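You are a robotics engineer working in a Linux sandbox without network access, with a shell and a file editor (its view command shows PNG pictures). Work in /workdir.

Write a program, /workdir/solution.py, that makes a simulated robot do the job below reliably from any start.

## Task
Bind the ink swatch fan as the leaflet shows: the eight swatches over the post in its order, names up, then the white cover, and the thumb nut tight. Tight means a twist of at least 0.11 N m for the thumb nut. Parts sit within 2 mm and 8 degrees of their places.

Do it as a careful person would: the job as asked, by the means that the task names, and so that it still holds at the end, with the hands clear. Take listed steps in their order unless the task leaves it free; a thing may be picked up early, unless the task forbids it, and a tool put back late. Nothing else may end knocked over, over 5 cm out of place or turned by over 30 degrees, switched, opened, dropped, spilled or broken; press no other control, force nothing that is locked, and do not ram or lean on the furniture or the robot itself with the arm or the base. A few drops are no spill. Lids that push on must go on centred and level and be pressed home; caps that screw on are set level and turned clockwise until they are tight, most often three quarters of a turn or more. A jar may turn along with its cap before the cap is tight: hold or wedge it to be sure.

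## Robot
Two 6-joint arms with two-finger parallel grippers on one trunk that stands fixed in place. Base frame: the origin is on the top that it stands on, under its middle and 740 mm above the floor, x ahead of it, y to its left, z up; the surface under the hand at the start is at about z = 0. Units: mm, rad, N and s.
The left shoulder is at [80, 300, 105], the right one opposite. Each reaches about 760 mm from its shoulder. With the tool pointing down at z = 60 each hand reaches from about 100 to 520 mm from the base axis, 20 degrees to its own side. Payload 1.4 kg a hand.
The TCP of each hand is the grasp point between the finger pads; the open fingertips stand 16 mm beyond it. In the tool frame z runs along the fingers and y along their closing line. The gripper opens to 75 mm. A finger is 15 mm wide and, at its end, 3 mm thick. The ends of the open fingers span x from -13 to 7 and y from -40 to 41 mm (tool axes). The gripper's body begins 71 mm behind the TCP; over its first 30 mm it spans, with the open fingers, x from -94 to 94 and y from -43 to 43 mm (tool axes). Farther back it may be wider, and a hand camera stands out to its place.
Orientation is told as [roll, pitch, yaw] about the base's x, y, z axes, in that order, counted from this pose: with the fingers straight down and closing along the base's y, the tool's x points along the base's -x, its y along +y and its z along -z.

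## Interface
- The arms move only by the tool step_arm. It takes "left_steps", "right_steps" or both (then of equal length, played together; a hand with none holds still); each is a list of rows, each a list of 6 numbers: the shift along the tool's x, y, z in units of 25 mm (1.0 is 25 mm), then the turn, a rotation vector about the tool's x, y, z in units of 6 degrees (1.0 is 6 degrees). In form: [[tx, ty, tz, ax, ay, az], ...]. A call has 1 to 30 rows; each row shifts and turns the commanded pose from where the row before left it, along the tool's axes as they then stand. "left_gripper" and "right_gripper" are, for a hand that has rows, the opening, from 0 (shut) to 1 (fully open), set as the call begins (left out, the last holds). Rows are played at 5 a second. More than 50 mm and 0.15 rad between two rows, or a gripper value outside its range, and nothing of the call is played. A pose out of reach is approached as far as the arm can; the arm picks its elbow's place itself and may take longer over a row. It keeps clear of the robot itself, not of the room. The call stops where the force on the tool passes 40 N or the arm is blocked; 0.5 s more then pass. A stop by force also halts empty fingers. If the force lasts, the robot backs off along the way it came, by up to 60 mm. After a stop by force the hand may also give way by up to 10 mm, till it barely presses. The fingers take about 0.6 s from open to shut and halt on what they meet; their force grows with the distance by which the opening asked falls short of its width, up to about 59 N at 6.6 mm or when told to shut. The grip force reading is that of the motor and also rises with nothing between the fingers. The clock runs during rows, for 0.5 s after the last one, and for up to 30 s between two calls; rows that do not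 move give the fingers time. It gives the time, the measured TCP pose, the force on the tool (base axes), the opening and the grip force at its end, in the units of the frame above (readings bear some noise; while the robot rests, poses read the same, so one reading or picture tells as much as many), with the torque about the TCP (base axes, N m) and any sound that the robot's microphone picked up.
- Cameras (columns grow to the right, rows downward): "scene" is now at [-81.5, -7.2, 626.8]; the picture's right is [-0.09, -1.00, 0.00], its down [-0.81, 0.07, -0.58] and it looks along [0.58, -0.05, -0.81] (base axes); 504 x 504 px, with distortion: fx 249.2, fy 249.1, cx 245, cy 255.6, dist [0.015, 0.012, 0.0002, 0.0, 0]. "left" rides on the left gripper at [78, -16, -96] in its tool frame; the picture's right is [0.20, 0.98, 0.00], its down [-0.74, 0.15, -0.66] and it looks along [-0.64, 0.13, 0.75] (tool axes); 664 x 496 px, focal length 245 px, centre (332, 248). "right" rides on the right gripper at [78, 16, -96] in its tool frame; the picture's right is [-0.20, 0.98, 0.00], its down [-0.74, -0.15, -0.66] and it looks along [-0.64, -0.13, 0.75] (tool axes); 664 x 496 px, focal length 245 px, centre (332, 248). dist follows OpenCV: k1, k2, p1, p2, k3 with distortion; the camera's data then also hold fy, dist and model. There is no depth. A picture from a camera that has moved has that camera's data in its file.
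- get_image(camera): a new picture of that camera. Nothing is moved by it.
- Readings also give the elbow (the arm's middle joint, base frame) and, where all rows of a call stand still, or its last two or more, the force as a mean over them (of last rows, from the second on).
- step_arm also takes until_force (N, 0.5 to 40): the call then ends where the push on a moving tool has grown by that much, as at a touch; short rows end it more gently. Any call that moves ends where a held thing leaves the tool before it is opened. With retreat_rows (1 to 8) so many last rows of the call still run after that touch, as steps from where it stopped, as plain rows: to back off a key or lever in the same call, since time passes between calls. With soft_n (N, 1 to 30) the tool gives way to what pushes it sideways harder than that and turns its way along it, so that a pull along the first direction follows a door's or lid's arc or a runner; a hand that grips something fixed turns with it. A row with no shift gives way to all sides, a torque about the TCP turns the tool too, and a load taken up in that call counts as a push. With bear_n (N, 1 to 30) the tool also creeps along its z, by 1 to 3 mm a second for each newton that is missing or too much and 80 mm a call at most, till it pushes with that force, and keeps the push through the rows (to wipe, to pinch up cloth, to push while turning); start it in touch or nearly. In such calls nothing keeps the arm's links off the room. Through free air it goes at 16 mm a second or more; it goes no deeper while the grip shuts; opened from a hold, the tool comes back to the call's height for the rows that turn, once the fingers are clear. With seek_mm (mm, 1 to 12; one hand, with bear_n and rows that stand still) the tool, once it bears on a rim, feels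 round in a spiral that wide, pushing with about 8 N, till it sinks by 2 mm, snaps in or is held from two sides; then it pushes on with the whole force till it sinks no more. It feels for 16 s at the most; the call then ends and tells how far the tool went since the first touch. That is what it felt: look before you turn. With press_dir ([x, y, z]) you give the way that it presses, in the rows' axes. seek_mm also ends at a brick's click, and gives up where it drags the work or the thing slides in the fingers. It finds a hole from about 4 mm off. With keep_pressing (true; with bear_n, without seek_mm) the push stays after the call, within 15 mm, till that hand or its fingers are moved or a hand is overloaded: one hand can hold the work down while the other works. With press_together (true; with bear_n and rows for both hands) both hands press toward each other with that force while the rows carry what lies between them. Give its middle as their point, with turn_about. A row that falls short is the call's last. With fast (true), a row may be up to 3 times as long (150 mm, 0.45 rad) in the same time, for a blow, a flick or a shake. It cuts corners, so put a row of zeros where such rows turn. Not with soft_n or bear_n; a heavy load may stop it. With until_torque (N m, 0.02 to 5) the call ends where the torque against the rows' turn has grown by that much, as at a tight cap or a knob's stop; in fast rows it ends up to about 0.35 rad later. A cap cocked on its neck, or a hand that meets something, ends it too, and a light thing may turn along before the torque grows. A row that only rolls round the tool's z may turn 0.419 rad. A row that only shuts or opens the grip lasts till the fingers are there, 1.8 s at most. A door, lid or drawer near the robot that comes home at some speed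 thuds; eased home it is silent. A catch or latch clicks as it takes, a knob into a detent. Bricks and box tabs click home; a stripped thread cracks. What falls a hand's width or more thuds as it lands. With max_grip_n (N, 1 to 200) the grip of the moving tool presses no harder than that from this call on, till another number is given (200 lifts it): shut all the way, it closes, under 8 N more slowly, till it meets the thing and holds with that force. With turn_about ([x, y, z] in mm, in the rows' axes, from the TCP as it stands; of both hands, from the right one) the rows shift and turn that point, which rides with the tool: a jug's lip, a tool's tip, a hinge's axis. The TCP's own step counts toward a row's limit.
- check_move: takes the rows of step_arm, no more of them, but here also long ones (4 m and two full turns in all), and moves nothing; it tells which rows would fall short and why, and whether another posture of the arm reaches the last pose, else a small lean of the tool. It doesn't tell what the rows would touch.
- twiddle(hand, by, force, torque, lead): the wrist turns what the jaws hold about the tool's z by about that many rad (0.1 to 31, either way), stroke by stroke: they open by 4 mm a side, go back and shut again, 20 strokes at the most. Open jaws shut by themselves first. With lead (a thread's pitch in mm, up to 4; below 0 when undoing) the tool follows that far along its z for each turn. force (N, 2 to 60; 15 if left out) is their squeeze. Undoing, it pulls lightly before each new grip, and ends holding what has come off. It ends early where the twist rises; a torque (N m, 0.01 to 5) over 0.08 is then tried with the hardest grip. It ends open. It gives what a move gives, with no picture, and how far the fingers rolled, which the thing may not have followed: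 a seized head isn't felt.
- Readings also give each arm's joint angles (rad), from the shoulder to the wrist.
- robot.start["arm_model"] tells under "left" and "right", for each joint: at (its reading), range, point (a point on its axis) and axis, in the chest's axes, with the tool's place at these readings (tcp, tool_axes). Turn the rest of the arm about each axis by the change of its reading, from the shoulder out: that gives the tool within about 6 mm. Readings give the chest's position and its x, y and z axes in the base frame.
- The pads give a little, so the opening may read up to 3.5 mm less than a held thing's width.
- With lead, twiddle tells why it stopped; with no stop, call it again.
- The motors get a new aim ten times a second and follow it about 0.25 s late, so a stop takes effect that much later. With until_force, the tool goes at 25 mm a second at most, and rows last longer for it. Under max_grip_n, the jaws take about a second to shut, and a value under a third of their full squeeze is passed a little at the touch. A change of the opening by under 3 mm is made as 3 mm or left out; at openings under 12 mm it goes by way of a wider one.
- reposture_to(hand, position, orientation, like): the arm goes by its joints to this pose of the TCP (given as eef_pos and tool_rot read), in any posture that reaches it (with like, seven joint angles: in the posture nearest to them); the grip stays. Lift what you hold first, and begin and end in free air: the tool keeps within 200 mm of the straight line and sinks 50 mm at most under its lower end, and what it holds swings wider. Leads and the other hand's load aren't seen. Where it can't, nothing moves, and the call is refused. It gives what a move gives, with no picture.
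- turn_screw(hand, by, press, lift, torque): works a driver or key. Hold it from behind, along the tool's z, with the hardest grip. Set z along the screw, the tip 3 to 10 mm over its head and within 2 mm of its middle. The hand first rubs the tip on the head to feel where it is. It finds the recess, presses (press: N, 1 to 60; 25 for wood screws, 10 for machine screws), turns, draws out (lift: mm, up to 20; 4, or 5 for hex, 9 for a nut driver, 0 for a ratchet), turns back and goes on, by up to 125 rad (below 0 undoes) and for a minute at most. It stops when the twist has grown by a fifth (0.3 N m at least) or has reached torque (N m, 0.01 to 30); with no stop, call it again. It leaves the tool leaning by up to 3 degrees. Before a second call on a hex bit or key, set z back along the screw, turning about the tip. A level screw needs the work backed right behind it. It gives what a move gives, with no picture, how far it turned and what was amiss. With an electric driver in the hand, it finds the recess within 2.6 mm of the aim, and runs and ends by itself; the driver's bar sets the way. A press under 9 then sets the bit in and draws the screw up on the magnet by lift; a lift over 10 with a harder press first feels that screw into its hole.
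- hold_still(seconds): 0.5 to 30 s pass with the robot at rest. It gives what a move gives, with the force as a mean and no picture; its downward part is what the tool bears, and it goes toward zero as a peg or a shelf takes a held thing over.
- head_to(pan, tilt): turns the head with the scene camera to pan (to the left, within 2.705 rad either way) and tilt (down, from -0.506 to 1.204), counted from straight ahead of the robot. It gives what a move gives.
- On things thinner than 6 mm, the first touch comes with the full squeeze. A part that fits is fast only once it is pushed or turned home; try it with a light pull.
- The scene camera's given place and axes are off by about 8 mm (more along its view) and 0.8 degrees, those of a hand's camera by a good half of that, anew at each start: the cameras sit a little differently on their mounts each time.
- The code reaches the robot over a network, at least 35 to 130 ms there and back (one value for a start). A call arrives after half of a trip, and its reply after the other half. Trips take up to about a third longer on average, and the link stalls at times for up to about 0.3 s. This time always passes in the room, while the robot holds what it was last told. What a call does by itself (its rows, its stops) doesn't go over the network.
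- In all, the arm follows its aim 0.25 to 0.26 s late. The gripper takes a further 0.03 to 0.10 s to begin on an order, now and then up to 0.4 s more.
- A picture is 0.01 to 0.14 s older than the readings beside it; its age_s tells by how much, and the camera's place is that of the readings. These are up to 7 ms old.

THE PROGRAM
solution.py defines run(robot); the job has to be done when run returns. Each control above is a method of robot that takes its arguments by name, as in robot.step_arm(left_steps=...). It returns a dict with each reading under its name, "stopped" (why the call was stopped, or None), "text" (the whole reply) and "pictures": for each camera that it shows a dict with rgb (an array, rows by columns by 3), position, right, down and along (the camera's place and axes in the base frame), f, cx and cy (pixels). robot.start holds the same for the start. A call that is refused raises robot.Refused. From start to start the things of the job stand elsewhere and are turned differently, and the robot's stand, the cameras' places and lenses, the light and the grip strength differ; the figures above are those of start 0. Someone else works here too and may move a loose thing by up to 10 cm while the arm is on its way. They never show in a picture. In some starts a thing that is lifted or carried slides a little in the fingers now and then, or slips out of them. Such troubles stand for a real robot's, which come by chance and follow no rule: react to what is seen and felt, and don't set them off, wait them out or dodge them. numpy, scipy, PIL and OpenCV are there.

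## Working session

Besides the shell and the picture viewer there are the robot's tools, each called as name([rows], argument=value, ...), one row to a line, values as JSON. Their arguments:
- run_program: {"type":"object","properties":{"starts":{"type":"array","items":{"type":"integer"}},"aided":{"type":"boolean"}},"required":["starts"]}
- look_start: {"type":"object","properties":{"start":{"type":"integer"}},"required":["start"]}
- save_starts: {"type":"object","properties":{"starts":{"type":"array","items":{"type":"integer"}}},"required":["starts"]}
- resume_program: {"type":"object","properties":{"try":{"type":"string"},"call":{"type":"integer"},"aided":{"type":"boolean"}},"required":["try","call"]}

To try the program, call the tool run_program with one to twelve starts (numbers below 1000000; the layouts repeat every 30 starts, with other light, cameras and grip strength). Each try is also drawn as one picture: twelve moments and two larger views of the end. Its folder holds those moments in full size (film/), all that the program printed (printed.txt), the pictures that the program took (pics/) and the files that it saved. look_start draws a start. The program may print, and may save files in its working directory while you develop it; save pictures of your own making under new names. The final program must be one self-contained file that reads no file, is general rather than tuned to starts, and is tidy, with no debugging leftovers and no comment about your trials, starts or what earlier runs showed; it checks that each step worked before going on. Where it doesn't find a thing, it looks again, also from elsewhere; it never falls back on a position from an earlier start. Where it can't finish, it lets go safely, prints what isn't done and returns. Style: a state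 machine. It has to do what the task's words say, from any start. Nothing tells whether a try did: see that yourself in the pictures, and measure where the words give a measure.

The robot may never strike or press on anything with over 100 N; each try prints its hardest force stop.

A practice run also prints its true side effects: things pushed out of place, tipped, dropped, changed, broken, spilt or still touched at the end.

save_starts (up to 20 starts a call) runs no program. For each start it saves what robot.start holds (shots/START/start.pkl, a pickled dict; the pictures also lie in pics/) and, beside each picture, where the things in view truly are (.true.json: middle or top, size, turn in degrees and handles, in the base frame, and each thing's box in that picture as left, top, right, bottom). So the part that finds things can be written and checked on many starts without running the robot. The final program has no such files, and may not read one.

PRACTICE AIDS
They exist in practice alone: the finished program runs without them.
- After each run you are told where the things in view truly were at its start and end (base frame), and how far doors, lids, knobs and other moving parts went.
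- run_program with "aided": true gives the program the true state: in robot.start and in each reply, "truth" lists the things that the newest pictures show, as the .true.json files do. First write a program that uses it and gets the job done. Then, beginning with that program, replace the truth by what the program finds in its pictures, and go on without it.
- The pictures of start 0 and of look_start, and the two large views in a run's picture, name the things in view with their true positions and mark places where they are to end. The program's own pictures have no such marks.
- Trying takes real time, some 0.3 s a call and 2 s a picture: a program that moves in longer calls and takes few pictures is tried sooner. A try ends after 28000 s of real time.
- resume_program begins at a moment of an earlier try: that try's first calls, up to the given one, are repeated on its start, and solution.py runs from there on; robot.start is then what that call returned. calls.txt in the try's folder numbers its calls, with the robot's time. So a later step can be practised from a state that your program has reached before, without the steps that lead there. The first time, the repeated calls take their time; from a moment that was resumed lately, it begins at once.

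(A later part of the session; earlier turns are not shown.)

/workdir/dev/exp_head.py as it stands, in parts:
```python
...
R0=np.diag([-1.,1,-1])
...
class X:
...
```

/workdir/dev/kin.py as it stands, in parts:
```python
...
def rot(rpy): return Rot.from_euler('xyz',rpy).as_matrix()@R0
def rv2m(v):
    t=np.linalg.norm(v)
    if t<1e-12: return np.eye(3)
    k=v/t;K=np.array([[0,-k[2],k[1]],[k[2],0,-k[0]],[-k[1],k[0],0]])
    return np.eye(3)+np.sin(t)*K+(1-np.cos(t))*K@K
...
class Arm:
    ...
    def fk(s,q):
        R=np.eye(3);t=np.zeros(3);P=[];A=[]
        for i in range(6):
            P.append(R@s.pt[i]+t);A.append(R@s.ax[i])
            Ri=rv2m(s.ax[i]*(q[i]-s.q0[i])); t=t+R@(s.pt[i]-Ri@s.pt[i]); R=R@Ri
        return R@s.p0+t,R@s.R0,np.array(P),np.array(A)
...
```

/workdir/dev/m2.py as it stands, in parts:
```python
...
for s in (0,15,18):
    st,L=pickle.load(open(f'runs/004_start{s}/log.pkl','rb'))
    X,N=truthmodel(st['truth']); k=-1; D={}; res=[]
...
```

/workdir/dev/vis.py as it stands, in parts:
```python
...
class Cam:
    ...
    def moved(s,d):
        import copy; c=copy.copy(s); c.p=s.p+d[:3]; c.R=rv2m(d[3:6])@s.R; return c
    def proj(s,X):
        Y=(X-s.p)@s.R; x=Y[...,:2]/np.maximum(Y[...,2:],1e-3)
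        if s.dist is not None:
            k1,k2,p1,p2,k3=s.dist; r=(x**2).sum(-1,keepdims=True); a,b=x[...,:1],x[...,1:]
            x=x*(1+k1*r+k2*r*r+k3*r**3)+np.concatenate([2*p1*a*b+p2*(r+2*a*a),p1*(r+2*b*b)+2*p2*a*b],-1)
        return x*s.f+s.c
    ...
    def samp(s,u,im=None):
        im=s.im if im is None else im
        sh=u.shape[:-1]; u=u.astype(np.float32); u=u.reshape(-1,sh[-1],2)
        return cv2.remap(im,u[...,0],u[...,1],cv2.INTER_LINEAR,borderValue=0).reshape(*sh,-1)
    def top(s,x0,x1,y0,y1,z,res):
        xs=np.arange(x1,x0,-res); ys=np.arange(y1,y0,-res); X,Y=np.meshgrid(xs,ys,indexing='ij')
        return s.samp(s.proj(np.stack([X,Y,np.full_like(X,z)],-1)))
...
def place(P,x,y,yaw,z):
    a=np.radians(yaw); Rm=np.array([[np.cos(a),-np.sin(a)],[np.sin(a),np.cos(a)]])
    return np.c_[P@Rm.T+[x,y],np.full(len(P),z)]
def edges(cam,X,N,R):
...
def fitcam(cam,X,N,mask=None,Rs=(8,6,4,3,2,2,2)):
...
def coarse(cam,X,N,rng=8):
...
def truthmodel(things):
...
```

View /workdir/view/t.png

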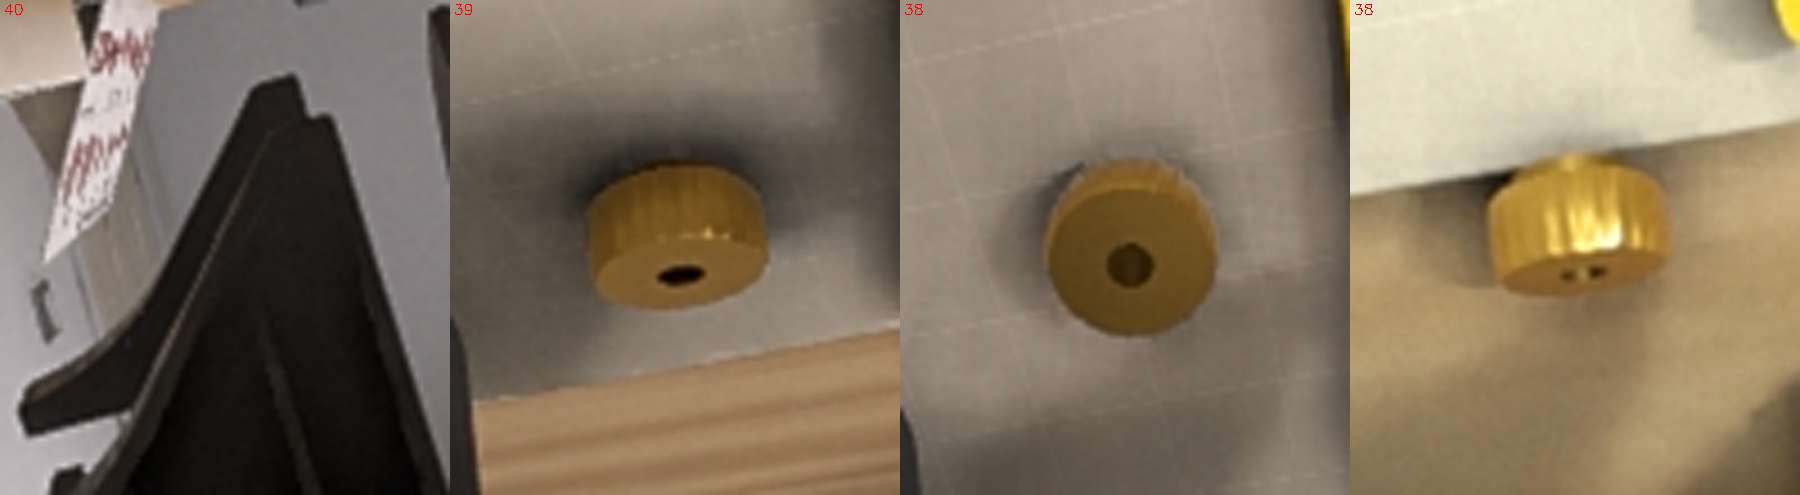

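```bash
cd /workdir; cat > dev/m3.py <<'E'
import sys; sys.path.insert(0,'dev')
from vis import *
from kin import Arm,J
from scipy.optimize import least_squares
np.set_printoptions(suppress=True,linewidth=200,precision=2)
out=pickle.load(open('dev/fix.pkl','rb'))
for s,(st,res) in out.items():
  for h in('left','right'):
    A=Arm(st,h); D=[r for r in res if r[0]==h and r[6]<0.25]
    data=[]
    for _,rd,p0,Ra,p1,Rb,er,n in D:
        q=np.array(rd[h+'_joint angles'])[J]; p=np.array(rd[h+'_eef_pos']);R=rot(rd[h+'_tool_rot'])
        data.append((q,p,R,R.T@(p0-p),R.T@Ra,p1,Rb))
    print(s,h,'mount',data[0][3],data[-1][3],Rot.from_matrix(data[0][4]).as_rotvec(degrees=True))
    def f(x,raw=False):
        o=[]
        for q,p,R,mp,mR,p1,Rb in data:
            pa,Ra,P,Ax=A.fk(q); d=x[:6].copy()
            d[1]+=x[12]*(np.hypot(*(pa-P[0])[:2])-350)/200; d[2]+=x[13]*(np.hypot(*(pa-P[2])[:2])-200)/200
            pb,Rq,_,_=A.fk(q+d)
            pt=p+pb-pa; Rt=Rq@Ra.T@R
            o.append(np.r_[pt+Rt@(mp+x[6:9])-p1,Rot.from_matrix(Rt@rv2m(x[9:12])@mR@Rb.T).as_rotvec(degrees=True)*4])
        if raw: return np.array(o)
        return np.r_[np.ravel(o),x[:6]/0.06,x[6:9]/4,x[9:12]/0.008,x[12:]/0.01]
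    r=least_squares(f,np.zeros(14)); x=r.x; e=f(x,True)
    print('  off',np.degrees(x[:6]),'cam',x[6:9],np.degrees(x[9:12]),'flex',np.degrees(x[12:]),'rms',e.std(0)/[1,1,1,4,4,4],'max',abs(e).max(0)[:3])
    if h=='left' and s!=0: print(e[7:32,:3].T)
E
python3 dev/m3.py
python3 - <<'E'
import pickle,numpy as np
np.set_printoptions(suppress=True,linewidth=200,precision=1)
import sys; sys.path.insert(0,'/workdir/dev')
from kin import *
for i in range(0,30,3):
    s=pickle.load(open(f'/workdir/shots/{i}/start.pkl','rb'))
    o=[]
    for h in('left','right'):
        p=s['pictures'][h];R=rot(s[h+'_tool_rot'])
        o+=[R.T@(p['position']-s[h+'_eef_pos']),np.degrees(R.T@p['along']),p['f'],p.get('dist')]
    print(i,*o)
E
```

```text
0 left mount [ 78.44 -16.78 -96.53] [ 78.04 -16.45 -96.93] [-34.47 -28.05  74.69]
  off [-0.42 -3.06  2.5  -2.44 -2.13 -1.43] cam [-9.17 -5.06 13.85] [-0.83  0.02  0.19] flex [ 1.86 -0.73] rms [1.51 0.94 0.61 0.13 0.16 0.12] max [5.82 2.7  1.97]
0 right mount [ 79.58  15.59 -96.71] [ 79.54  15.46 -96.48] [-29.34 -36.2   96.83]
  off [ 0.68  2.96 -4.26  7.    1.42  1.5 ] cam [-3.28  0.72 -1.39] [-0.77  0.11  0.  ] flex [-1.6 -0. ] rms [0.99 3.19 1.69 0.2  0.21 0.12] max [2.02 4.87 2.25]
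15 left mount [ 77.94 -16.11 -97.02] [ 78.1 -15.5 -96.7] [-34.25 -27.98  74.65]
  off [ 0.26  0.95 -1.45  1.4   1.79  1.91] cam [ 3.53 -0.58 -2.37] [ 0.55  0.91 -0.01] flex [-0.    0.09] rms [1.82 0.67 0.48 0.12 0.05 0.12] max [9.66 1.8  1.73]
[[-0.24  0.15  0.57  0.26  0.06 -0.05 -0.42 -0.31  0.31  0.3  -0.07 -0.51 -0.16 -0.18 -0.22 -0.1  -0.41 -0.7  -0.6  -0.55 -0.28 -0.14  0.46 -0.54 -0.01]
 [-0.74  0.18  0.99  0.89  0.69 -0.14 -0.56 -0.16  0.82  0.97  0.   -0.57 -0.66 -0.34 -0.21 -0.44 -0.64 -0.76 -0.54 -0.5  -0.48 -0.67  0.45 -0.38  0.43]
 [ 0.09 -0.35 -0.21 -0.29 -0.1  -0.13  0.16  0.19  0.03  0.04 -0.14 -0.01 -0.06 -0.01 -0.13 -0.16 -0.15 -0.15 -0.09 -0.22 -0.24  0.13  0.51 -0.13  0.8 ]]
15 right mount [ 77.19  16.39 -96.32] [ 76.91  16.07 -96.58] [-29.38 -36.27  96.74]
  off [ 1.5  -0.62  0.65 -1.32  2.2  -0.98] cam [-5.63 -2.68  2.32] [-0.78 -0.3   0.05] flex [-0.17  0.05] rms [1.29 1.25 0.39 0.31 0.25 0.25] max [2.08 1.62 0.75]
18 left mount [ 78.29 -16.7  -96.87] [ 78.02 -16.61 -96.31] [-34.51 -28.03  74.58]
  off [-0.41  0.45  0.41 -0.31 -0.52 -0.76] cam [-3.52 -8.78 -1.79] [-0.29 -0.07  0.27] flex [0.43 0.11] rms [0.52 0.65 0.59 0.11 0.08 0.11] max [1.17 1.22 1.72]
[[-0.23  0.33  0.75  0.97  0.54 -0.26 -0.34  0.21  0.81  0.75  0.2   0.01 -0.4  -0.08 -0.26 -0.13 -0.39 -0.38 -0.62 -0.5  -0.18 -0.45  0.76 -0.04  0.65]
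 [-0.54 -0.02  0.51  1.22  0.47 -0.37 -0.4   0.43  1.    1.06  0.3  -0.01 -0.65 -0.6  -0.85 -0.65 -0.52 -0.68 -0.78 -0.98 -0.53 -0.47  0.61 -0.46  0.92]
 [-0.03  0.03 -0.18 -0.54 -0.39  0.15  0.26  0.67  0.68  0.58  0.41  0.17  0.2  -0.28 -0.23 -0.42 -0.03  0.46  0.81  0.32  0.04  0.73 -0.    0.27  1.03]]
18 right mount [ 79.37  15.84 -96.66] [ 79.1   15.25 -96.69] [-29.6  -36.25  96.75]
  off [ 1.12 -0.24 -5.58  1.12  1.03  3.97] cam [24.1  -4.4  24.86] [-0.35 -0.68  0.3 ] flex [-0.69  0.16] rms [5.56 2.03 1.82 0.79 0.93 0.11] max [9.54 3.55 2.94]
0 [ 78.4 -16.4 -96.9] [-36.9   7.5  43.2] 244.6 None [ 79.   15.3 -96.5] [-36.8  -7.7  43.2] 244.6 None
3 [ 77.7 -16.4 -96.9] [-36.9   7.6  43.2] 244.6 None [ 77.   15.6 -96.5] [-36.8  -7.7  43.2] 244.6 None
6 [ 81.1 -16.8 -94.3] [-36.9   7.6  43.2] 244.6 None [ 77.1  15.8 -96.5] [-36.9  -7.6  43.2] 244.6 None
9 [ 78.6 -16.3 -96.9] [-36.9   7.7  43.2] 244.6 None [ 78.6  17.2 -96.3] [-36.9  -7.6  43.1] 244.6 None
12 [ 78.5 -16.8 -96.9] [-36.8   7.7  43.2] 244.6 None [ 79.9  15.7 -96.4] [-36.8  -7.6  43.2] 244.6 None
15 [ 77.9 -16.4 -97. ] [-36.9   7.6  43.2] 244.6 None [ 77.1  16.1 -96.5] [-36.9  -7.7  43.2] 244.6 None
18 [ 78.6 -16.7 -96.9] [-37.    7.7  43.1] 244.6 None [ 79.3  15.2 -96.5] [-36.9  -7.5  43.2] 244.6 None
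21 [ 78.3 -16.4 -96.9] [-36.8   7.6  43.2] 244.6 None [ 79.6  16.  -96.3] [-36.9  -7.6  43.1] 244.6 None
24 [ 78.4 -16.  -96.7] [-36.9   7.7  43.2] 244.6 None [ 78.1  17.5 -96.6] [-36.8  -7.6  43.3] 244.6 None
27 [ 78.8 -16.3 -96.9] [-36.9   7.6  43.2] 244.6 None [ 79.5  16.4 -96.6] [-36.9  -7.7  43.2] 244.6 None
```

```bash
cd /workdir; python3 - <<'E'
import pickle,numpy as np,cv2
ims=[]
for i in range(30):
    s=pickle.load(open(f'shots/{i}/start.pkl','rb'))
    for h in('left','right'):
        im=cv2.resize(s['pictures'][h]['rgb'][...,::-1],None,fx=.3,fy=.3,interpolation=cv2.INTER_AREA); cv2.putText(im,f'{i}{h[0]}',(2,12),0,.45,(0,0,255)); ims.append(im)
cv2.imwrite('view/t.png',np.vstack([np.hstack(ims[i:i+10]) for i in range(0,60,10)]))
E
cat > dev/m4.py <<'E'
import sys; sys.path.insert(0,'dev')
from vis import *
from scipy.optimize import least_squares
np.set_printoptions(suppress=True,linewidth=200,precision=3)
out=pickle.load(open('dev/fix.pkl','rb'))
for s in out:
    st,L=pickle.load(open(f'runs/004_start{s}/log.pkl','rb')); X,N=truthmodel(st['truth'])
    pics=[e for e in L if e[0]=='pic']
    for k in (0,1,2,3,7,32,33,34,35,36,37):
        r=out[s][1][k]; c=Cam(pics[k][2]['pictures'][r[0]]); c.p,c.R=r[4],r[5]
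        x=np.zeros(10)
        def mk(x):
            q=c.moved(x[:6]); q.f=c.f*(1+x[6]); q.c=c.c+x[7:9]; q.dist=[x[9],0,0,0,0]; return q
        for R in(4,3,2,2):
            m,n,ok=edges(mk(x),X,N,R); ok&=m[:,1]<300
            o=least_squares(lambda x:np.r_[((mk(x).proj(X)-m)*n).sum(1)[ok],x[7:9]/20],x,loss='cauchy',f_scale=0.3,x_scale=[1,1,1,.01,.01,.01,.01,1,1,.01]); x=o.x
        print(s,k,r[0],x[6:],'med',round(np.median(abs(o.fun)),3),'was',round(r[6],3))
E
python3 dev/m4.py
```

```text
0 0 left [-0.02  -0.448 -1.118 -0.001] med 0.162 was 0.178
0 1 left [ 0.065 -1.874 15.606 -0.001] med 0.167 was 0.19
0 2 left [-0.016  2.748  0.102  0.001] med 0.209 was 0.215
0 3 left [-0.013 -2.516 -1.587  0.   ] med 0.134 was 0.138
0 7 left [-0.002 -1.706  0.423  0.019] med 0.121 was 0.148
0 32 left [ 0.149 -4.819 42.258  0.003] med 0.096 was 0.117
0 33 right [ 0.338  0.245 79.626  0.012] med 0.142 was 0.193
0 34 right [-0.016 -2.337  1.754 -0.01 ] med 0.126 was 0.14
0 35 right [ -0.519  -8.772 -88.801   0.008] med 0.213 was 0.596
0 36 right [-0.074 -6.211  1.036 -0.002] med 0.085 was 0.237
0 37 right [ 0.002 -1.576  0.499 -0.002] med 0.084 was 0.108
15 0 left [ -0.241  -2.109 -39.167   0.002] med 0.136 was 0.152
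15 1 left [-0.023 -0.87  -3.873 -0.   ] med 0.158 was 0.177
15 2 left [-0.006  0.519  0.319  0.001] med 0.162 was 0.162
15 3 left [-0.001 -0.477  0.459 -0.001] med 0.117 was 0.121
15 7 left [ 0.022 -0.746  3.794 -0.004] med 0.121 was 0.126
15 32 left [ -0.171   3.34  -21.148   0.001] med 0.104 was 0.139
15 33 right [0.001 6.092 3.387 0.016] med 0.206 was 0.214
15 34 right [  0.359   5.135 331.193   0.002] med 0.102 was 0.117
15 35 right [-0.001 -0.404 -0.388 -0.   ] med 0.16 was 0.167
15 36 right [ -0.145  -0.92  -26.901  -0.02 ] med 0.143 was 0.218
15 37 right [ 0.354  0.126 -0.305  0.062] med 0.112 was 0.132
18 0 left [ -0.126  -0.462 -22.565  -0.001] med 0.144 was 0.155
18 1 left [-0.012 -1.561  1.088 -0.001] med 0.128 was 0.176
18 2 left [-0.005  0.492 -0.163  0.   ] med 0.136 was 0.143
18 3 left [-0.012 -0.264 -2.518 -0.001] med 0.099 was 0.098
18 7 left [ 0.012 -1.293  1.786 -0.005] med 0.116 was 0.126
18 32 left [ 0.232 -1.237 62.503  0.001] med 0.114 was 0.116
18 33 right [-0.083  8.131 -5.645 -0.012] med 0.19 was 0.216
18 34 right [-0.029  2.32   3.131 -0.003] med 0.107 was 0.121
18 35 right [ 0.003  5.182  1.568 -0.01 ] med 0.816 was 0.766
18 36 right [-0.047 -8.994  1.561 -0.003] med 0.126 was 0.27
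18 37 right [ 2.486 -0.158  2.612  1.593] med 0.119 was 0.184
```

View /workdir/view/t.png

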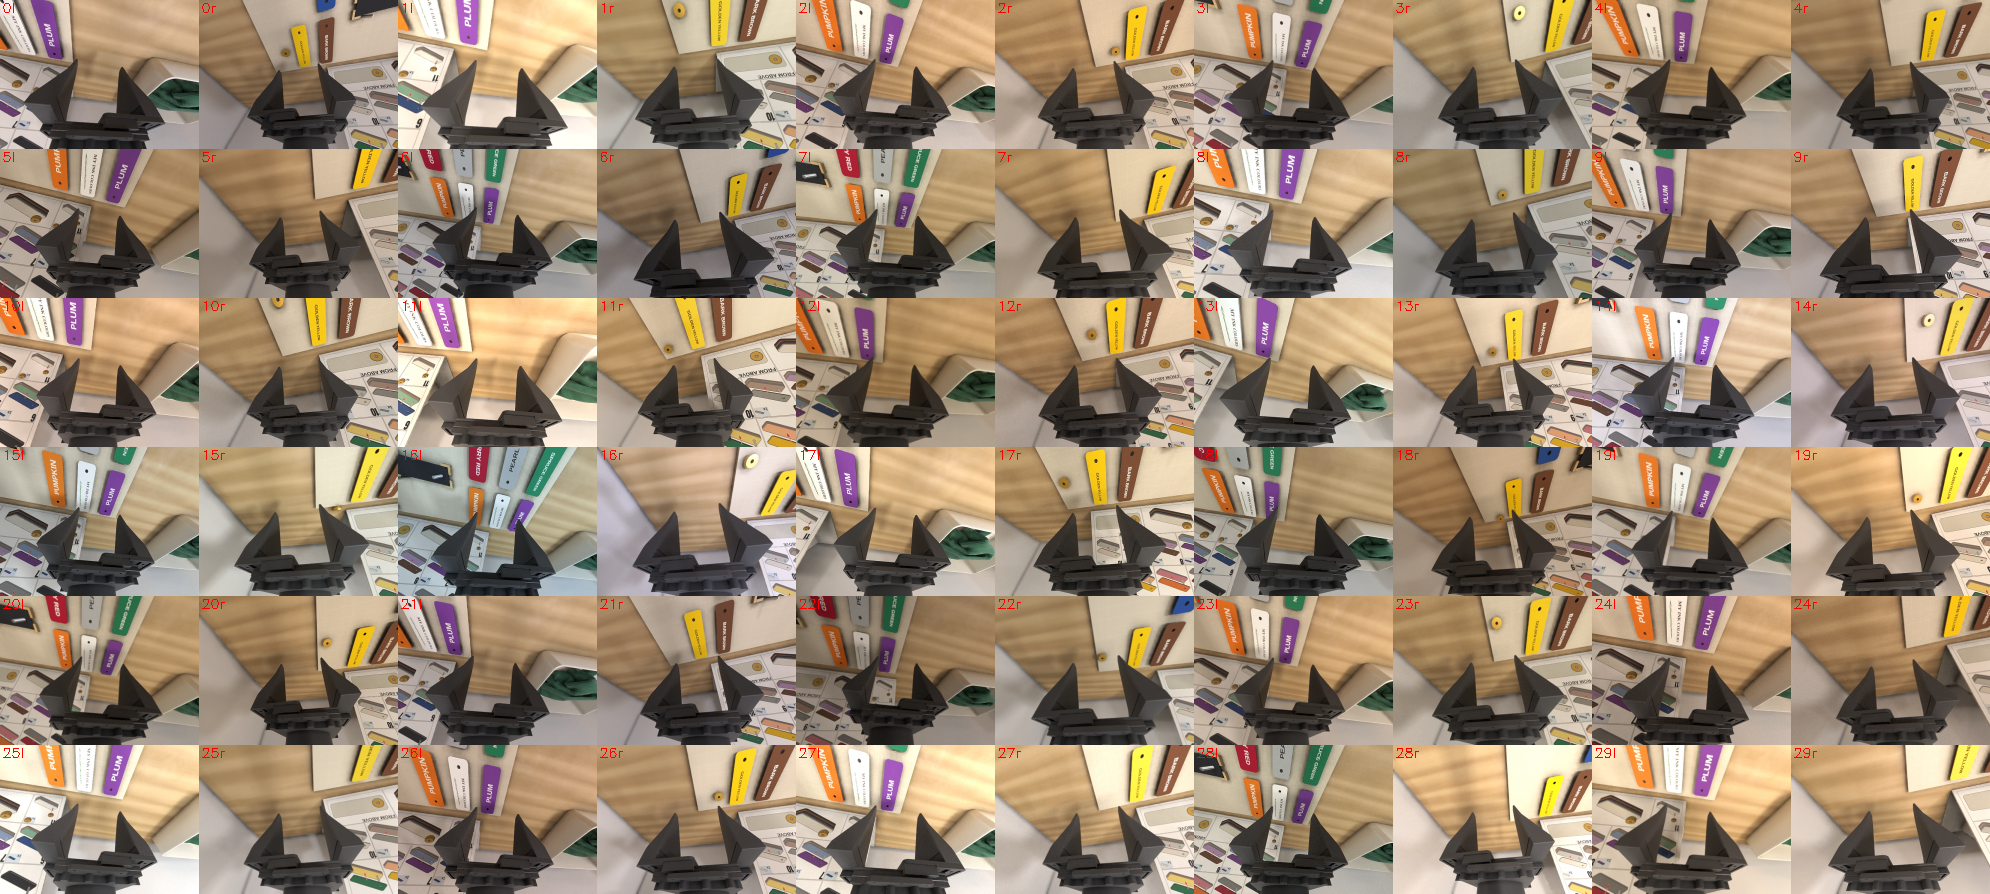

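```bash
cd /workdir; cat > dev/m4.py <<'E'
import sys; sys.path.insert(0,'dev')
from vis import *
from kin import Arm,J
from scipy.optimize import least_squares
np.set_printoptions(suppress=True,linewidth=200,precision=2)
out=pickle.load(open('dev/fix.pkl','rb'))
for s in out:
  st,L=pickle.load(open(f'runs/004_start{s}/log.pkl','rb')); X,N=truthmodel(st['truth'])
  pics=[e for e in L if e[0]=='pic']
  for h,ks in(('left',[0,1,2,3,4,5,6,7,32]),('right',[33,34,35,36,37,38])):
    A=Arm(st,h); D=[]
    for k in ks:
        r=out[s][1][k]; c=Cam(pics[k][2]['pictures'][h]); rd=r[1]
        q=np.array(rd[h+'_joint angles'])[J]; p=np.array(rd[h+'_eef_pos']);R=rot(rd[h+'_tool_rot'])
        D.append([c,q,p,R,R.T@(c.p-p),R.T@c.R,r])
    mp=np.array([78.3,-16.3*(1 if h=='left' else -1),-96.7])
    def mk(x,i):
        c,q,p,R,_,mR,r=D[i]; pa,Ra,P,Ax=A.fk(q); d=x[:6].copy(); d[:6]+=x[18+6*i:24+6*i]
        d[1]+=x[12]*(np.hypot(*(pa-P[0])[:2])-350)/200
        pb,Rq,_,_=A.fk(q+d); pt=p+pb-pa; Rt=Rq@Ra.T@R
        k=c.moved(np.zeros(6)); k.p=pt+Rt@(mp+x[6:9]); k.R=Rt@rv2m(x[9:12])@mR; k.f=c.f*(1+x[14]); k.c=c.c+x[15:17]; k.dist=[x[17],0,0,0,0]; return k
    n=len(D); x=np.zeros(18+6*n); sg=np.r_[[.06]*6,[7]*3,[.008]*3,.01,.01,.03,3,3,.01,[.003]*(6*n)]
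    good=[i for i in range(n) if D[i][6][6]<0.2]
    x=least_squares(lambda x:np.r_[np.ravel([np.r_[mk(x,i).p-D[i][6][4],200*Rot.from_matrix(mk(x,i).R@D[i][6][5].T).as_rotvec()] for i in good])/2,x/sg],x,x_scale=sg,loss='soft_l1').x
    for R in(8,5,3,2):
        E=[edges(mk(x,i),X,N,R) for i in range(n)]
        def f(x):
            o=[]
            for i,(m,nn,ok) in enumerate(E):
                ok=ok&(m[:,1]<300); r=((mk(x,i).proj(X[ok])-m[ok])*nn[ok]).sum(1)/(R/6); o.append(np.sign(r)*np.sqrt(np.log1p(r*r)))
            return np.r_[np.concatenate(o),x/sg]
        o=least_squares(f,x,x_scale=sg,max_nfev=6); x=o.x
    print(s,h,'off',np.degrees(x[:6]),'cam',x[6:9],np.degrees(x[9:12]),'flex',np.degrees(x[12:13]),'f%',100*x[14:15],x[15:17],'k',round(x[17],4),'\n    per-view joint rms',np.degrees(x[18:].reshape(-1,6).std(0)),np.median(abs(o.fun))/3)
E
time python3 dev/m4.py
```

```text
0 left off [ 0.42 -2.5   0.88 -1.31 -1.8  -0.62] cam [-5.49  0.87 17.09] [-0.53  0.08  0.06] flex [0.65] f% [-0.49] [ 0.25 -0.43] k 0.0008 
    per-view joint rms [0.27 0.29 0.39 0.35 0.22 0.25] 0.16482537379861859
0 right off [ 0.01  1.46 -0.89  5.66  0.8   0.71] cam [-13.01   2.06  -4.35] [-0.36 -0.12 -0.02] flex [-1.21] f% [-1.28] [ 1.19 -1.7 ] k -0.0002 
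    per-view joint rms [0.27 0.16 0.15 0.27 0.18 0.34] 0.143647332302738
15 left off [-0.01  1.09 -0.43  0.33  1.49  1.63] cam [ 1.12 -0.55 -7.24] [ 0.26  0.75 -0.02] flex [0.18] f% [0.04] [-0.16  0.42] k -0.0007 
    per-view joint rms [0.13 0.09 0.12 0.16 0.14 0.11] 0.13873038759493567
15 right off [ 1.11 -0.55  0.14 -0.81  2.   -1.2 ] cam [-4.44  0.01  2.45] [-0.23 -1.18 -0.01] flex [-0.28] f% [1.02] [-0.15  4.08] k -0.001 
    per-view joint rms [0.1  0.08 0.1  0.08 0.2  0.07] 0.15714097941025063
18 left off [-0.24  0.49  0.16 -0.11 -0.29 -0.75] cam [-3.37 -8.7  -2.23] [-0.14 -0.17  0.1 ] flex [0.1] f% [0.36] [-0.21  1.03] k -0.0004 
    per-view joint rms [0.11 0.09 0.12 0.1  0.1  0.07] 0.12962899520210422
18 right off [-0.97 -0.39 -2.78 -0.78 -0.31  2.5 ] cam [21.09  8.55 17.74] [ 1.69 -0.93 -0.01] flex [-0.99] f% [-1.63] [-1.31  1.95] k -0.009 
    per-view joint rms [0.29 0.4  0.23 0.38 0.3  0.3 ] 0.23349025028276613
real	0m36.043s
user	0m54.360s
sys	0m0.175s
```

```bash
cd /workdir; sed -i 's/\[7\]\*3,\[.008\]\*3,.01,.01,.03,3,3,.01/[10]*3,[.07]*3,.01,.01,.0003,.03,.03,.0001/; s/sg=np.r_\[\[.06\]\*6/sg=np.r_[[.02]*6/' dev/m4.py; python3 dev/m4.py
```

```text
0 left off [ 0.23 -2.44  0.08 -0.47 -1.74  0.17] cam [-4.69  1.51 19.98] [-0.46 -0.19  1.08] flex [0.78] f% [-0.04] [-0.    0.01] k 0.0001 
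    per-view joint rms [0.3  0.27 0.35 0.35 0.22 0.34] 0.16630470525179722
0 right off [ 0.21  0.84 -0.35  5.24  0.73  0.17] cam [-13.39   2.61  -5.95] [-0.02 -0.05  0.87] flex [-1.11] f% [-0.] [0.02 0.  ] k -0.0001 
    per-view joint rms [0.18 0.29 0.22 0.37 0.29 0.19] 0.16248587069596462
15 left off [ 0.01  1.06 -0.31  0.18  1.48  0.22] cam [ 0.55 -3.4  -7.6 ] [ 0.29  0.89 -1.47] flex [0.19] f% [-0.02] [-0.01  0.01] k -0.0001 
    per-view joint rms [0.13 0.08 0.12 0.16 0.14 0.11] 0.138163951507533
15 right off [ 1.14 -0.6   0.02 -0.55  2.01 -0.22] cam [-6.02 -2.26  5.44] [-0.52 -0.44 -1.  ] flex [-0.26] f% [-0.02] [-0.    0.01] k -0.0001 
    per-view joint rms [0.1  0.07 0.09 0.06 0.21 0.1 ] 0.1624344165108121
18 left off [-0.24  0.45  0.12 -0.05 -0.27  0.19] cam [-3.56 -6.58 -1.17] [-0.1   0.06  1.03] flex [0.12] f% [-0.02] [-0.02  0.01] k -0.0001 
    per-view joint rms [0.12 0.09 0.13 0.11 0.11 0.07] 0.12946444675702182
18 right off [-0.87 -2.94 -1.15  1.49 -0.38  0.54] cam [ 9.01 15.71 27.93] [ 1.07 -2.29  1.79] flex [0.58] f% [0.] [0.01 0.  ] k -0.0001 
    per-view joint rms [0.13 0.45 0.33 0.37 0.17 0.31] 0.21740428241849852
```

```bash
cd /workdir; cat >> dev/m4.py <<'E'
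    fx=[fitcam(mk(x,i),X,N,(np.arange(496)[:,None]*np.ones(664)>300).astype(np.float32),Rs=(5,4,3,2,2)) for i in range(n)]
    for i,(c,er,nn) in enumerate(fx):
        c0,q,p,R,m0,mR,r=D[i]; Rt=c.R@mR.T
        print('      ',p,np.degrees(Rot.from_matrix(R@R0).as_euler('xyz')).round(),'tcp err',c.p-Rt@mp-p,'rot(tool)',Rot.from_matrix(R.T@Rt).as_rotvec(degrees=True),'m0',m0,round(er,2))
    ALL[s,h]=[(D[i][1:6],fx[i][0].p,fx[i][0].R,fx[i][1]) for i in range(n)]
pickle.dump(ALL,open('dev/fix2.pkl','wb'))
E
sed -i 's/^for s in out:/ALL={}\nfor s in out:/' dev/m4.py; python3 dev/m4.py | grep -v per-view | cut -c1-150
```

```text
0 left off [ 0.23 -2.44  0.08 -0.47 -1.74  0.17] cam [-4.69  1.51 19.98] [-0.46 -0.19  1.08] flex [0.78] f% [-0.04] [-0.    0.01] k 0.0001 
       [330.2 112.3 113.4] [-1. -0. -0.] tcp err [ 4.44 -4.73 -5.42] rot(tool) [ 2.79 -1.65  1.03] m0 [ 78.44 -16.78 -96.53] 0.18
       [252.2 108.9 109.4] [ 0.  1. -0.] tcp err [ 2.69 -6.37 -5.3 ] rot(tool) [ 2.83 -1.29  1.08] m0 [ 78.44 -16.75 -96.92] 0.19
       [319.  104.8  81.2] [ -0. -10. -30.] tcp err [  3.21 -10.75  -2.53] rot(tool) [ 1.72 -2.72  1.25] m0 [ 77.98 -16.99 -96.71] 0.21
       [321.9 103.7  80.5] [-0. -0. 39.] tcp err [ 6.35 -1.27 -3.75] rot(tool) [3.29 0.23 1.38] m0 [ 78.96 -16.6  -96.48] 0.15
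       [300.   37.   81.9] [-0. -0.  1.] tcp err [ 2.95 -5.54 -5.19] rot(tool) [ 2.88 -1.21  0.98] m0 [ 78.5  -16.71 -97.14] 0.17
       [300.8  35.8  76.9] [ -0.   1. -90.] tcp err [ -4.1  -15.5   -7.35] rot(tool) [-0.55 -3.29  0.94] m0 [ 77.76 -16.62 -97.22] 0.18
       [317.5 -26.9  91.8] [  0. -14. -90.] tcp err [ -4.76 -17.07  -2.3 ] rot(tool) [-0.82 -2.93  1.72] m0 [ 77.49 -16.42 -96.57] 0.17
       [320.2 -69.   83. ] [  0. -15. -90.] tcp err [ -4.32 -16.99  -3.14] rot(tool) [-0.58 -3.08  1.57] m0 [ 77.37 -16.52 -96.76] 0.14
       [317.3 -45.9  91.5] [ -1.  -2. -44.] tcp err [ -0.73 -12.36  -7.53] rot(tool) [ 1.77 -2.39  1.36] m0 [ 78.04 -16.45 -96.93] 0.14
0 right off [ 0.21  0.84 -0.35  5.24  0.73  0.17] cam [-13.39   2.61  -5.95] [-0.02 -0.05  0.87] flex [-1.11] f% [-0.] [0.02 0.  ] k -0.0001 
       [ 330.3 -249.6  109. ] [0. 0. 0.] tcp err [-7.3  -3.05  6.31] rot(tool) [1.75 5.95 0.93] m0 [ 79.58  15.59 -96.71] 0.19
       [ 290.9 -213.9   79.7] [0. 0. 0.] tcp err [-6.79 -7.18  5.87] rot(tool) [2.88 5.51 0.94] m0 [ 79.28  15.39 -96.4 ] 0.14
       [ 291.2 -214.5   80.2] [  0. -15.  60.] tcp err [-8.51  3.08  0.02] rot(tool) [-3.42  5.95  2.04] m0 [ 79.9   16.81 -97.05] 0.55
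       [ 288.1 -213.9   79.6] [  0.   0. -39.] tcp err [  0.12 -10.83   3.81] rot(tool) [9.01 3.71 1.99] m0 [ 78.78  15.01 -96.68] 0.31
       [ 389.6 -335.9   80. ] [ 0. -0.  0.] tcp err [-7.54  5.71  7.01] rot(tool) [-0.08  6.11  0.74] m0 [ 79.52  15.49 -96.65] 0.11
       [ 400.7 -336.1   48.6] [-0. -1.  0.] tcp err [-8.29  4.95  6.91] rot(tool) [-0.09  6.11  0.84] m0 [ 79.54  15.46 -96.48] 0.07
15 left off [ 0.01  1.06 -0.31  0.18  1.48  0.22] cam [ 0.55 -3.4  -7.6 ] [ 0.29  0.89 -1.47] flex [0.19] f% [-0.02] [-0.01  0.01] k -0.0001 
       [330.7 260.2 108.8] [-0.  0. -0.] tcp err [-1.31  1.04  3.89] rot(tool) [-1.2   1.51 -1.77] m0 [ 77.94 -16.11 -97.02] 0.15
       [250.9 260.6 110.4] [-0. -0. -0.] tcp err [-0.72  1.38  3.53] rot(tool) [-1.22  1.29 -1.73] m0 [ 77.66 -16.11 -96.85] 0.18
       [317.9 255.7  81.2] [  0. -10. -30.] tcp err [-2.71  2.88  3.12] rot(tool) [-0.7   2.03 -1.75] m0 [ 77.79 -15.84 -96.84] 0.16
       [318.5 254.   79.7] [ 0. -0. 40.] tcp err [-0.09 -0.47  3.48] rot(tool) [-1.26  0.42 -1.43] m0 [ 77.47 -16.36 -96.96] 0.12
       [298.5 185.8  79.8] [-0. -0.  1.] tcp err [-0.14  2.81  3.19] rot(tool) [-1.58  0.88 -1.81] m0 [ 77.94 -15.91 -97.13] 0.13
       [301.6 184.5  78.4] [ -0.   0. -89.] tcp err [0.75 5.83 3.21] rot(tool) [ 0.29  2.45 -1.8 ] m0 [ 78.21 -15.79 -96.55] 0.19
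       [317.8 122.2  89.8] [ -0. -15. -90.] tcp err [0.44 7.71 1.5 ] rot(tool) [ 0.23  2.82 -1.9 ] m0 [ 78.33 -15.51 -96.96] 0.14
       [317.4  81.7  79.2] [ -0. -15. -90.] tcp err [0.69 8.34 0.86] rot(tool) [ 0.07  2.82 -1.93] m0 [ 78.32 -15.8  -96.81] 0.13
       [317.8 103.6  90.1] [ -0.  -0. -40.] tcp err [0.32 3.31 2.71] rot(tool) [-1.36  1.9  -1.46] m0 [ 78.1 -15.5 -96.7] 0.13
15 right off [ 1.14 -0.6   0.02 -0.55  2.01 -0.22] cam [-6.02 -2.26  5.44] [-0.52 -0.44 -1.  ] flex [-0.26] f% [-0.02] [-0.    0.01] k -0.0001 
       [ 327.5 -102.5  112.4] [ 0.  0. -0.] tcp err [ 9.14  1.78 -2.63] rot(tool) [ 0.35 -2.29 -2.3 ] m0 [ 77.19  16.39 -96.32] 0.21
       [290.1 -66.3  78.4] [-0.  1.  0.] tcp err [ 8.55  1.41 -3.1 ] rot(tool) [ 0.53 -2.66 -2.22] m0 [ 76.96  16.01 -96.32] 0.12
       [291.3 -66.9  78.3] [  0. -14.  59.] tcp err [5.99 8.97 0.2 ] rot(tool) [ 1.72 -1.01 -2.34] m0 [ 77.63  14.8  -96.3 ] 0.17
       [291.8 -64.2  81.9] [  1.  -0. -39.] tcp err [ 4.39 -3.07 -2.85] rot(tool) [-1.82 -3.05 -2.92] m0 [ 77.07  17.2  -96.36] 0.22
       [ 466.7 -180.5   83.8] [-0. -1. -0.] tcp err [ 9.26  2.8  -1.14] rot(tool) [ 0.62 -2.27 -2.36] m0 [ 76.83  16.32 -96.48] 0.13
       [ 478.1 -178.5   60.4] [ 1. -1.  0.] tcp err [ 8.84  2.99 -0.73] rot(tool) [ 0.48 -2.08 -2.43] m0 [ 76.91  16.07 -96.58] 0.12
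18 left off [-0.24  0.45  0.12 -0.05 -0.27  0.19] cam [-3.56 -6.58 -1.17] [-0.1   0.06  1.03] flex [0.12] f% [-0.02] [-0.02  0.01] k -0.0001 
       [330.3 159.4 107.9] [-0.  1. -0.] tcp err [ 3.87 -7.56 -1.02] rot(tool) [0.09 0.61 0.51] m0 [ 78.29 -16.7  -96.87] 0.15
       [250.  159.6 109.8] [-0.  1. -0.] tcp err [ 4.08 -7.48 -1.  ] rot(tool) [-0.04  0.69  0.62] m0 [ 78.3  -17.1  -96.99] 0.18
       [367.9 157.   82. ] [  0. -10. -30.] tcp err [-1.23 -9.25 -0.33] rot(tool) [0.25 0.49 0.77] m0 [ 77.63 -16.97 -96.89] 0.14
       [372.  155.2  81. ] [-0. -1. 40.] tcp err [ 7.4  -3.26 -0.52] rot(tool) [-0.27  0.59  0.77] m0 [ 78.73 -16.24 -96.99] 0.09
       [349.9  86.4  82.2] [-0. -0.  1.] tcp err [ 4.69 -6.19 -2.17] rot(tool) [-0.28  0.42  0.46] m0 [ 78.34 -16.87 -96.56] 0.13
       [351.7  85.3  77.2] [ -0.   0. -89.] tcp err [-7.69 -2.83 -2.53] rot(tool) [0.56 0.18 0.42] m0 [ 77.62 -16.43 -97.26] 0.15
       [370.1  24.2  91.6] [  0. -15. -90.] tcp err [-7.34 -1.73 -1.65] rot(tool) [0.39 0.42 0.47] m0 [ 77.66 -16.34 -97.04] 0.15
       [371.1 -18.7  82.4] [  1. -16. -90.] tcp err [-7.15 -1.41 -3.32] rot(tool) [0.45 0.08 0.45] m0 [ 77.54 -16.35 -97.04] 0.13
       [369.2   2.3  89.4] [ -1.  -1. -42.] tcp err [-3.15 -8.28 -4.02] rot(tool) [0.1  0.82 0.76] m0 [ 78.02 -16.61 -96.31] 0.12
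18 right off [-0.87 -2.94 -1.15  1.49 -0.38  0.54] cam [ 9.01 15.71 27.93] [ 1.07 -2.29  1.79] flex [0.58] f% [0.] [0.01 0.  ] k -0.0001 
       [ 330.1 -200.5  107.4] [0. 1. 0.] tcp err [-2.08  9.06 -4.38] rot(tool) [-0.11 -4.7   3.2 ] m0 [ 79.37  15.84 -96.66] 0.18
       [ 338.4 -164.8   82.8] [ 0. -0.  0.] tcp err [-3.09  9.66 -4.73] rot(tool) [-0.31 -4.95  3.21] m0 [ 79.46  15.02 -96.58] 0.12
       [ 340.9 -165.9   78.5] [  0. -15.  60.] tcp err [-7.01  5.34 -0.9 ] rot(tool) [ 3.   -5.2   2.92] m0 [ 79.57  16.67 -96.7 ] 0.63
       [ 338.7 -164.3   80. ] [  0.  -0. -39.] tcp err [ 0.81  8.4  -3.59] rot(tool) [-3.21 -3.78  2.88] m0 [ 78.58  15.28 -96.66] 0.27
       [ 488.2 -283.6   82. ] [-0.  0.  0.] tcp err [-15.29   5.88   4.48] rot(tool) [-0.03 -7.24  3.29] m0 [ 77.25  15.24 -97.93] 0.19
       [ 503.  -283.1   51. ] [-0. -1.  0.] tcp err [-3.31  6.14 -4.78] rot(tool) [ 0.6  -4.74  2.98] m0 [ 79.1   15.25 -96.69] 0.1
```

```bash
cd /workdir; cat > dev/m5.py <<'E'
import sys; sys.path.insert(0,'dev')
from vis import *
np.set_printoptions(suppress=True,linewidth=200,precision=2)
S={};tiles=[]
for s in range(30):
    st=pickle.load(open(f'shots/{s}/start.pkl','rb')); th=json.load(open(f'shots/{s}/pics/000_scene.true.json'))['things']; T={t['name']:t for t in th}
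    X,N=truthmodel(th); c0=Cam(st['pictures']['scene']); c,e,n=fitcam(coarse(c0,X,N,2),X,N,Rs=(3,2,2,2))
    b=np.array(T['fan back cover']['centre'])
    g=np.array([[b[0]+x,b[1]+y,10] for x in(-120,-100,-50,50,100,120) for y in range(-80,81,10)])
    board=np.median(c.samp(c.proj(g)[None])[0],0); S.setdefault('boardabs',[]).append(board)
    for t in th:
        if 'swatch' in t['name'] or 'cover' in t['name']:
            P=np.array([(x,y) for x in range(-54,55,4) for y in(-13,13)]); col=np.median(c.samp(c.proj(place(P,*t['centre'][:2],t['yaw'],20))[None])[0],0)
        elif 'nut' in t['name']:
            a=np.arange(12)*.52; col=np.median(c.samp(c.proj(place(np.c_[np.cos(a),np.sin(a)]*7,*t['centre'][:2],0,t['centre'][2]+3))[None])[0],0)
        else: continue
        S.setdefault(t['name'],[]).append(np.log((col+12)/(board+12)))
    g=np.array([[b[0]-170,b[1]+y,0] for y in range(-150,150,10)]); S.setdefault('table',[]).append(np.log((np.median(c.samp(c.proj(g)[None])[0],0)+12)/(board+12)))
    l=T['leaflet']; a=np.radians(l['yaw']+90); u=np.array([np.cos(a),np.sin(a),0]); v=np.array([-u[1],u[0],0]); o=np.array(l['centre'])*[1,1,0]-96.5*u
    up=np.sin(np.radians(25))*u+np.cos(np.radians(25))*np.array([0,0,1]); A,B=np.meshgrid(np.arange(230,-230,-2.4),np.arange(320,-20,-2.4))
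    tiles.append(c.samp(c.proj(o+A[...,None]*v+B[...,None]*up))*200/board.max())
    if s%6==0: print(s,c0.p,c0.f,c.p-c0.p,e,board)
for k,v in S.items():
    v=np.array(v)
    if k=='boardabs': print(k,v.min(0),v.max(0)); continue
    f=np.c_[v.mean(1),v[:,0]-v[:,1],v[:,1]-v[:,2]]
    print(f'{k:16s}',np.median(f,0),'min',f.min(0),'max',f.max(0))
cv2.imwrite('view/t.png',np.vstack([np.hstack(tiles[i:i+10]) for i in(0,10,20)])[...,::-1].clip(0,255).astype(np.uint8))
E
python3 dev/m5.py
```

```text
0 [-81.5  -7.2 626.8] [249.2 249.1] [ 3.4  -4.61  9.32] 0.13145974137406846 [254.59 254.48 247.43]
6 [-68.4   5.2 637.7] [206.3 206.2] [-11.35  -0.04  20.64] 0.11543087044747029 [149.97 138.14 123.58]
12 [-82.1  -2.7 625.8] [243.6 243.5] [11.    3.95 -5.67] 0.12251969497163179 [166.21 152.25 130.54]
18 [-83.8  -8.  624.4] [207.2 207.1] [6.35 5.41 7.67] 0.11575613256093939 [133.03 142.71 129.03]
24 [-79.    7.5 629.9] [249.4 249.4] [  1.93   3.26 -13.19] 0.13223720606073677 [194.56 167.81 137.04]
boardabs [133.03 137.34 113.04] [254.59 254.48 247.43]
red swatch       [-0.91  1.25 -0.4 ] min [-1.08  1.07 -0.47] max [-0.78  1.37 -0.31]
orange swatch    [-0.5   0.5   0.67] min [-0.7   0.44  0.49] max [-0.38  0.54  0.78]
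yellow swatch    [-0.41  0.12  1.37] min [-0.57  0.03  1.07] max [-0.29  0.13  1.61]
green swatch     [-0.72 -0.82  0.2 ] min [-0.89 -0.91  0.17] max [-0.59 -0.68  0.3 ]
blue swatch      [-0.79 -0.44 -0.65] min [-0.87 -0.49 -0.67] max [-0.72 -0.32 -0.55]
purple swatch    [-0.52  0.43 -0.75] min [-0.81  0.35 -0.8 ] max [-0.42  0.55 -0.64]
brown swatch     [-0.89  0.29  0.18] min [-0.97  0.25  0.14] max [-0.82  0.41  0.26]
grey swatch      [-0.04 -0.06 -0.1 ] min [-0.22 -0.07 -0.12] max [0.12 0.06 0.01]
fan front cover  [ 0.22 -0.05 -0.09] min [-0.01 -0.07 -0.11] max [ 0.37  0.   -0.02]
thumb nut        [-0.67  0.17  0.5 ] min [-0.79  0.12  0.42] max [-0.23  0.28  0.6 ]
fan back cover   [-1.32 -0.01 -0.1 ] min [-1.39 -0.06 -0.13] max [-1.18  0.1  -0.02]
table            [-0.18  0.1   0.16] min [-0.22  0.09  0.13] max [-0.11  0.12  0.25]
```

View /workdir/view/t.png

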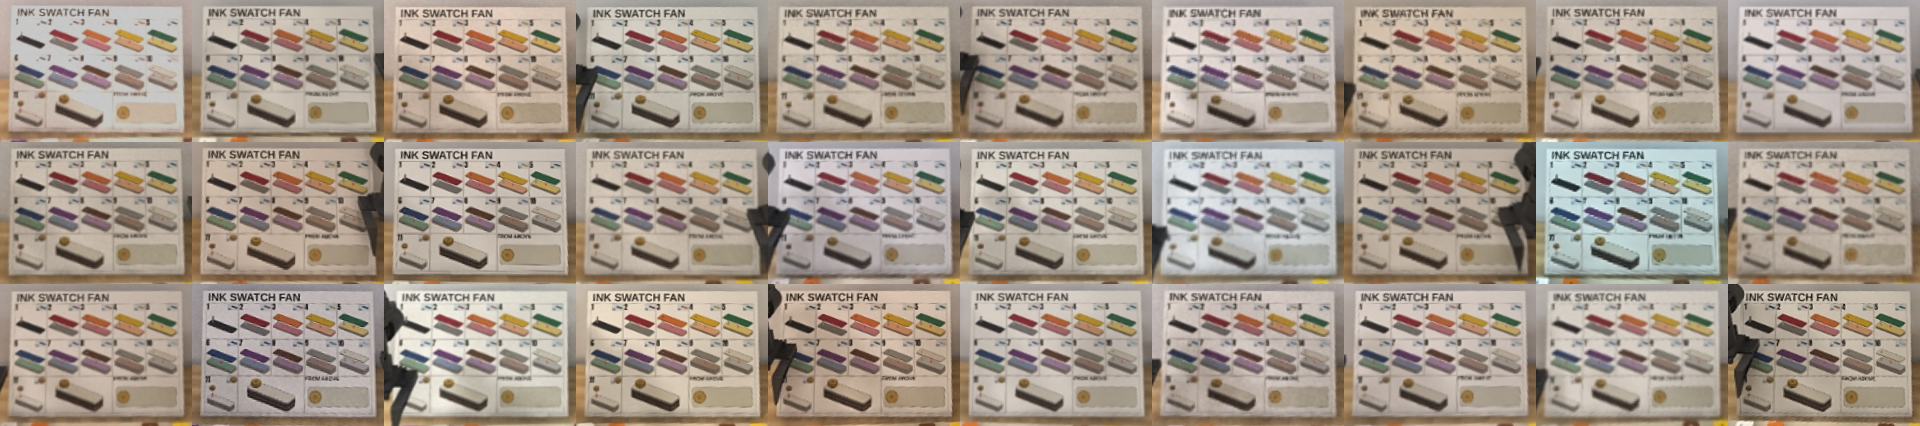

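```bash
cd /workdir; cat > dev/m6.py <<'E'
import sys; sys.path.insert(0,'dev')
from vis import *
o=[]
for s in (0,28,16):
    st=pickle.load(open(f'shots/{s}/start.pkl','rb')); th=json.load(open(f'shots/{s}/pics/000_scene.true.json'))['things']; b={t['name']:t for t in th}['fan back cover']['centre']
    o.append(Cam(st['pictures']['scene']).top(b[0]-165,b[0]+165,b[1]-332,b[1]+332,19,1))
a=np.hstack(o); o=[pickle.load(open(f'shots/{s}/start.pkl','rb'))['pictures'][h]['rgb'][:300] for s,h in((1,'left'),(11,'left'),(25,'left'),(3,'right'),(16,'right'),(22,'left'))]
cv2.imwrite('view/t.png',np.vstack([a.astype(np.uint8),np.hstack(o[:3]),np.hstack(o[3:])])[...,::-1])
E
python3 dev/m6.py
```

```text
(no output)
```

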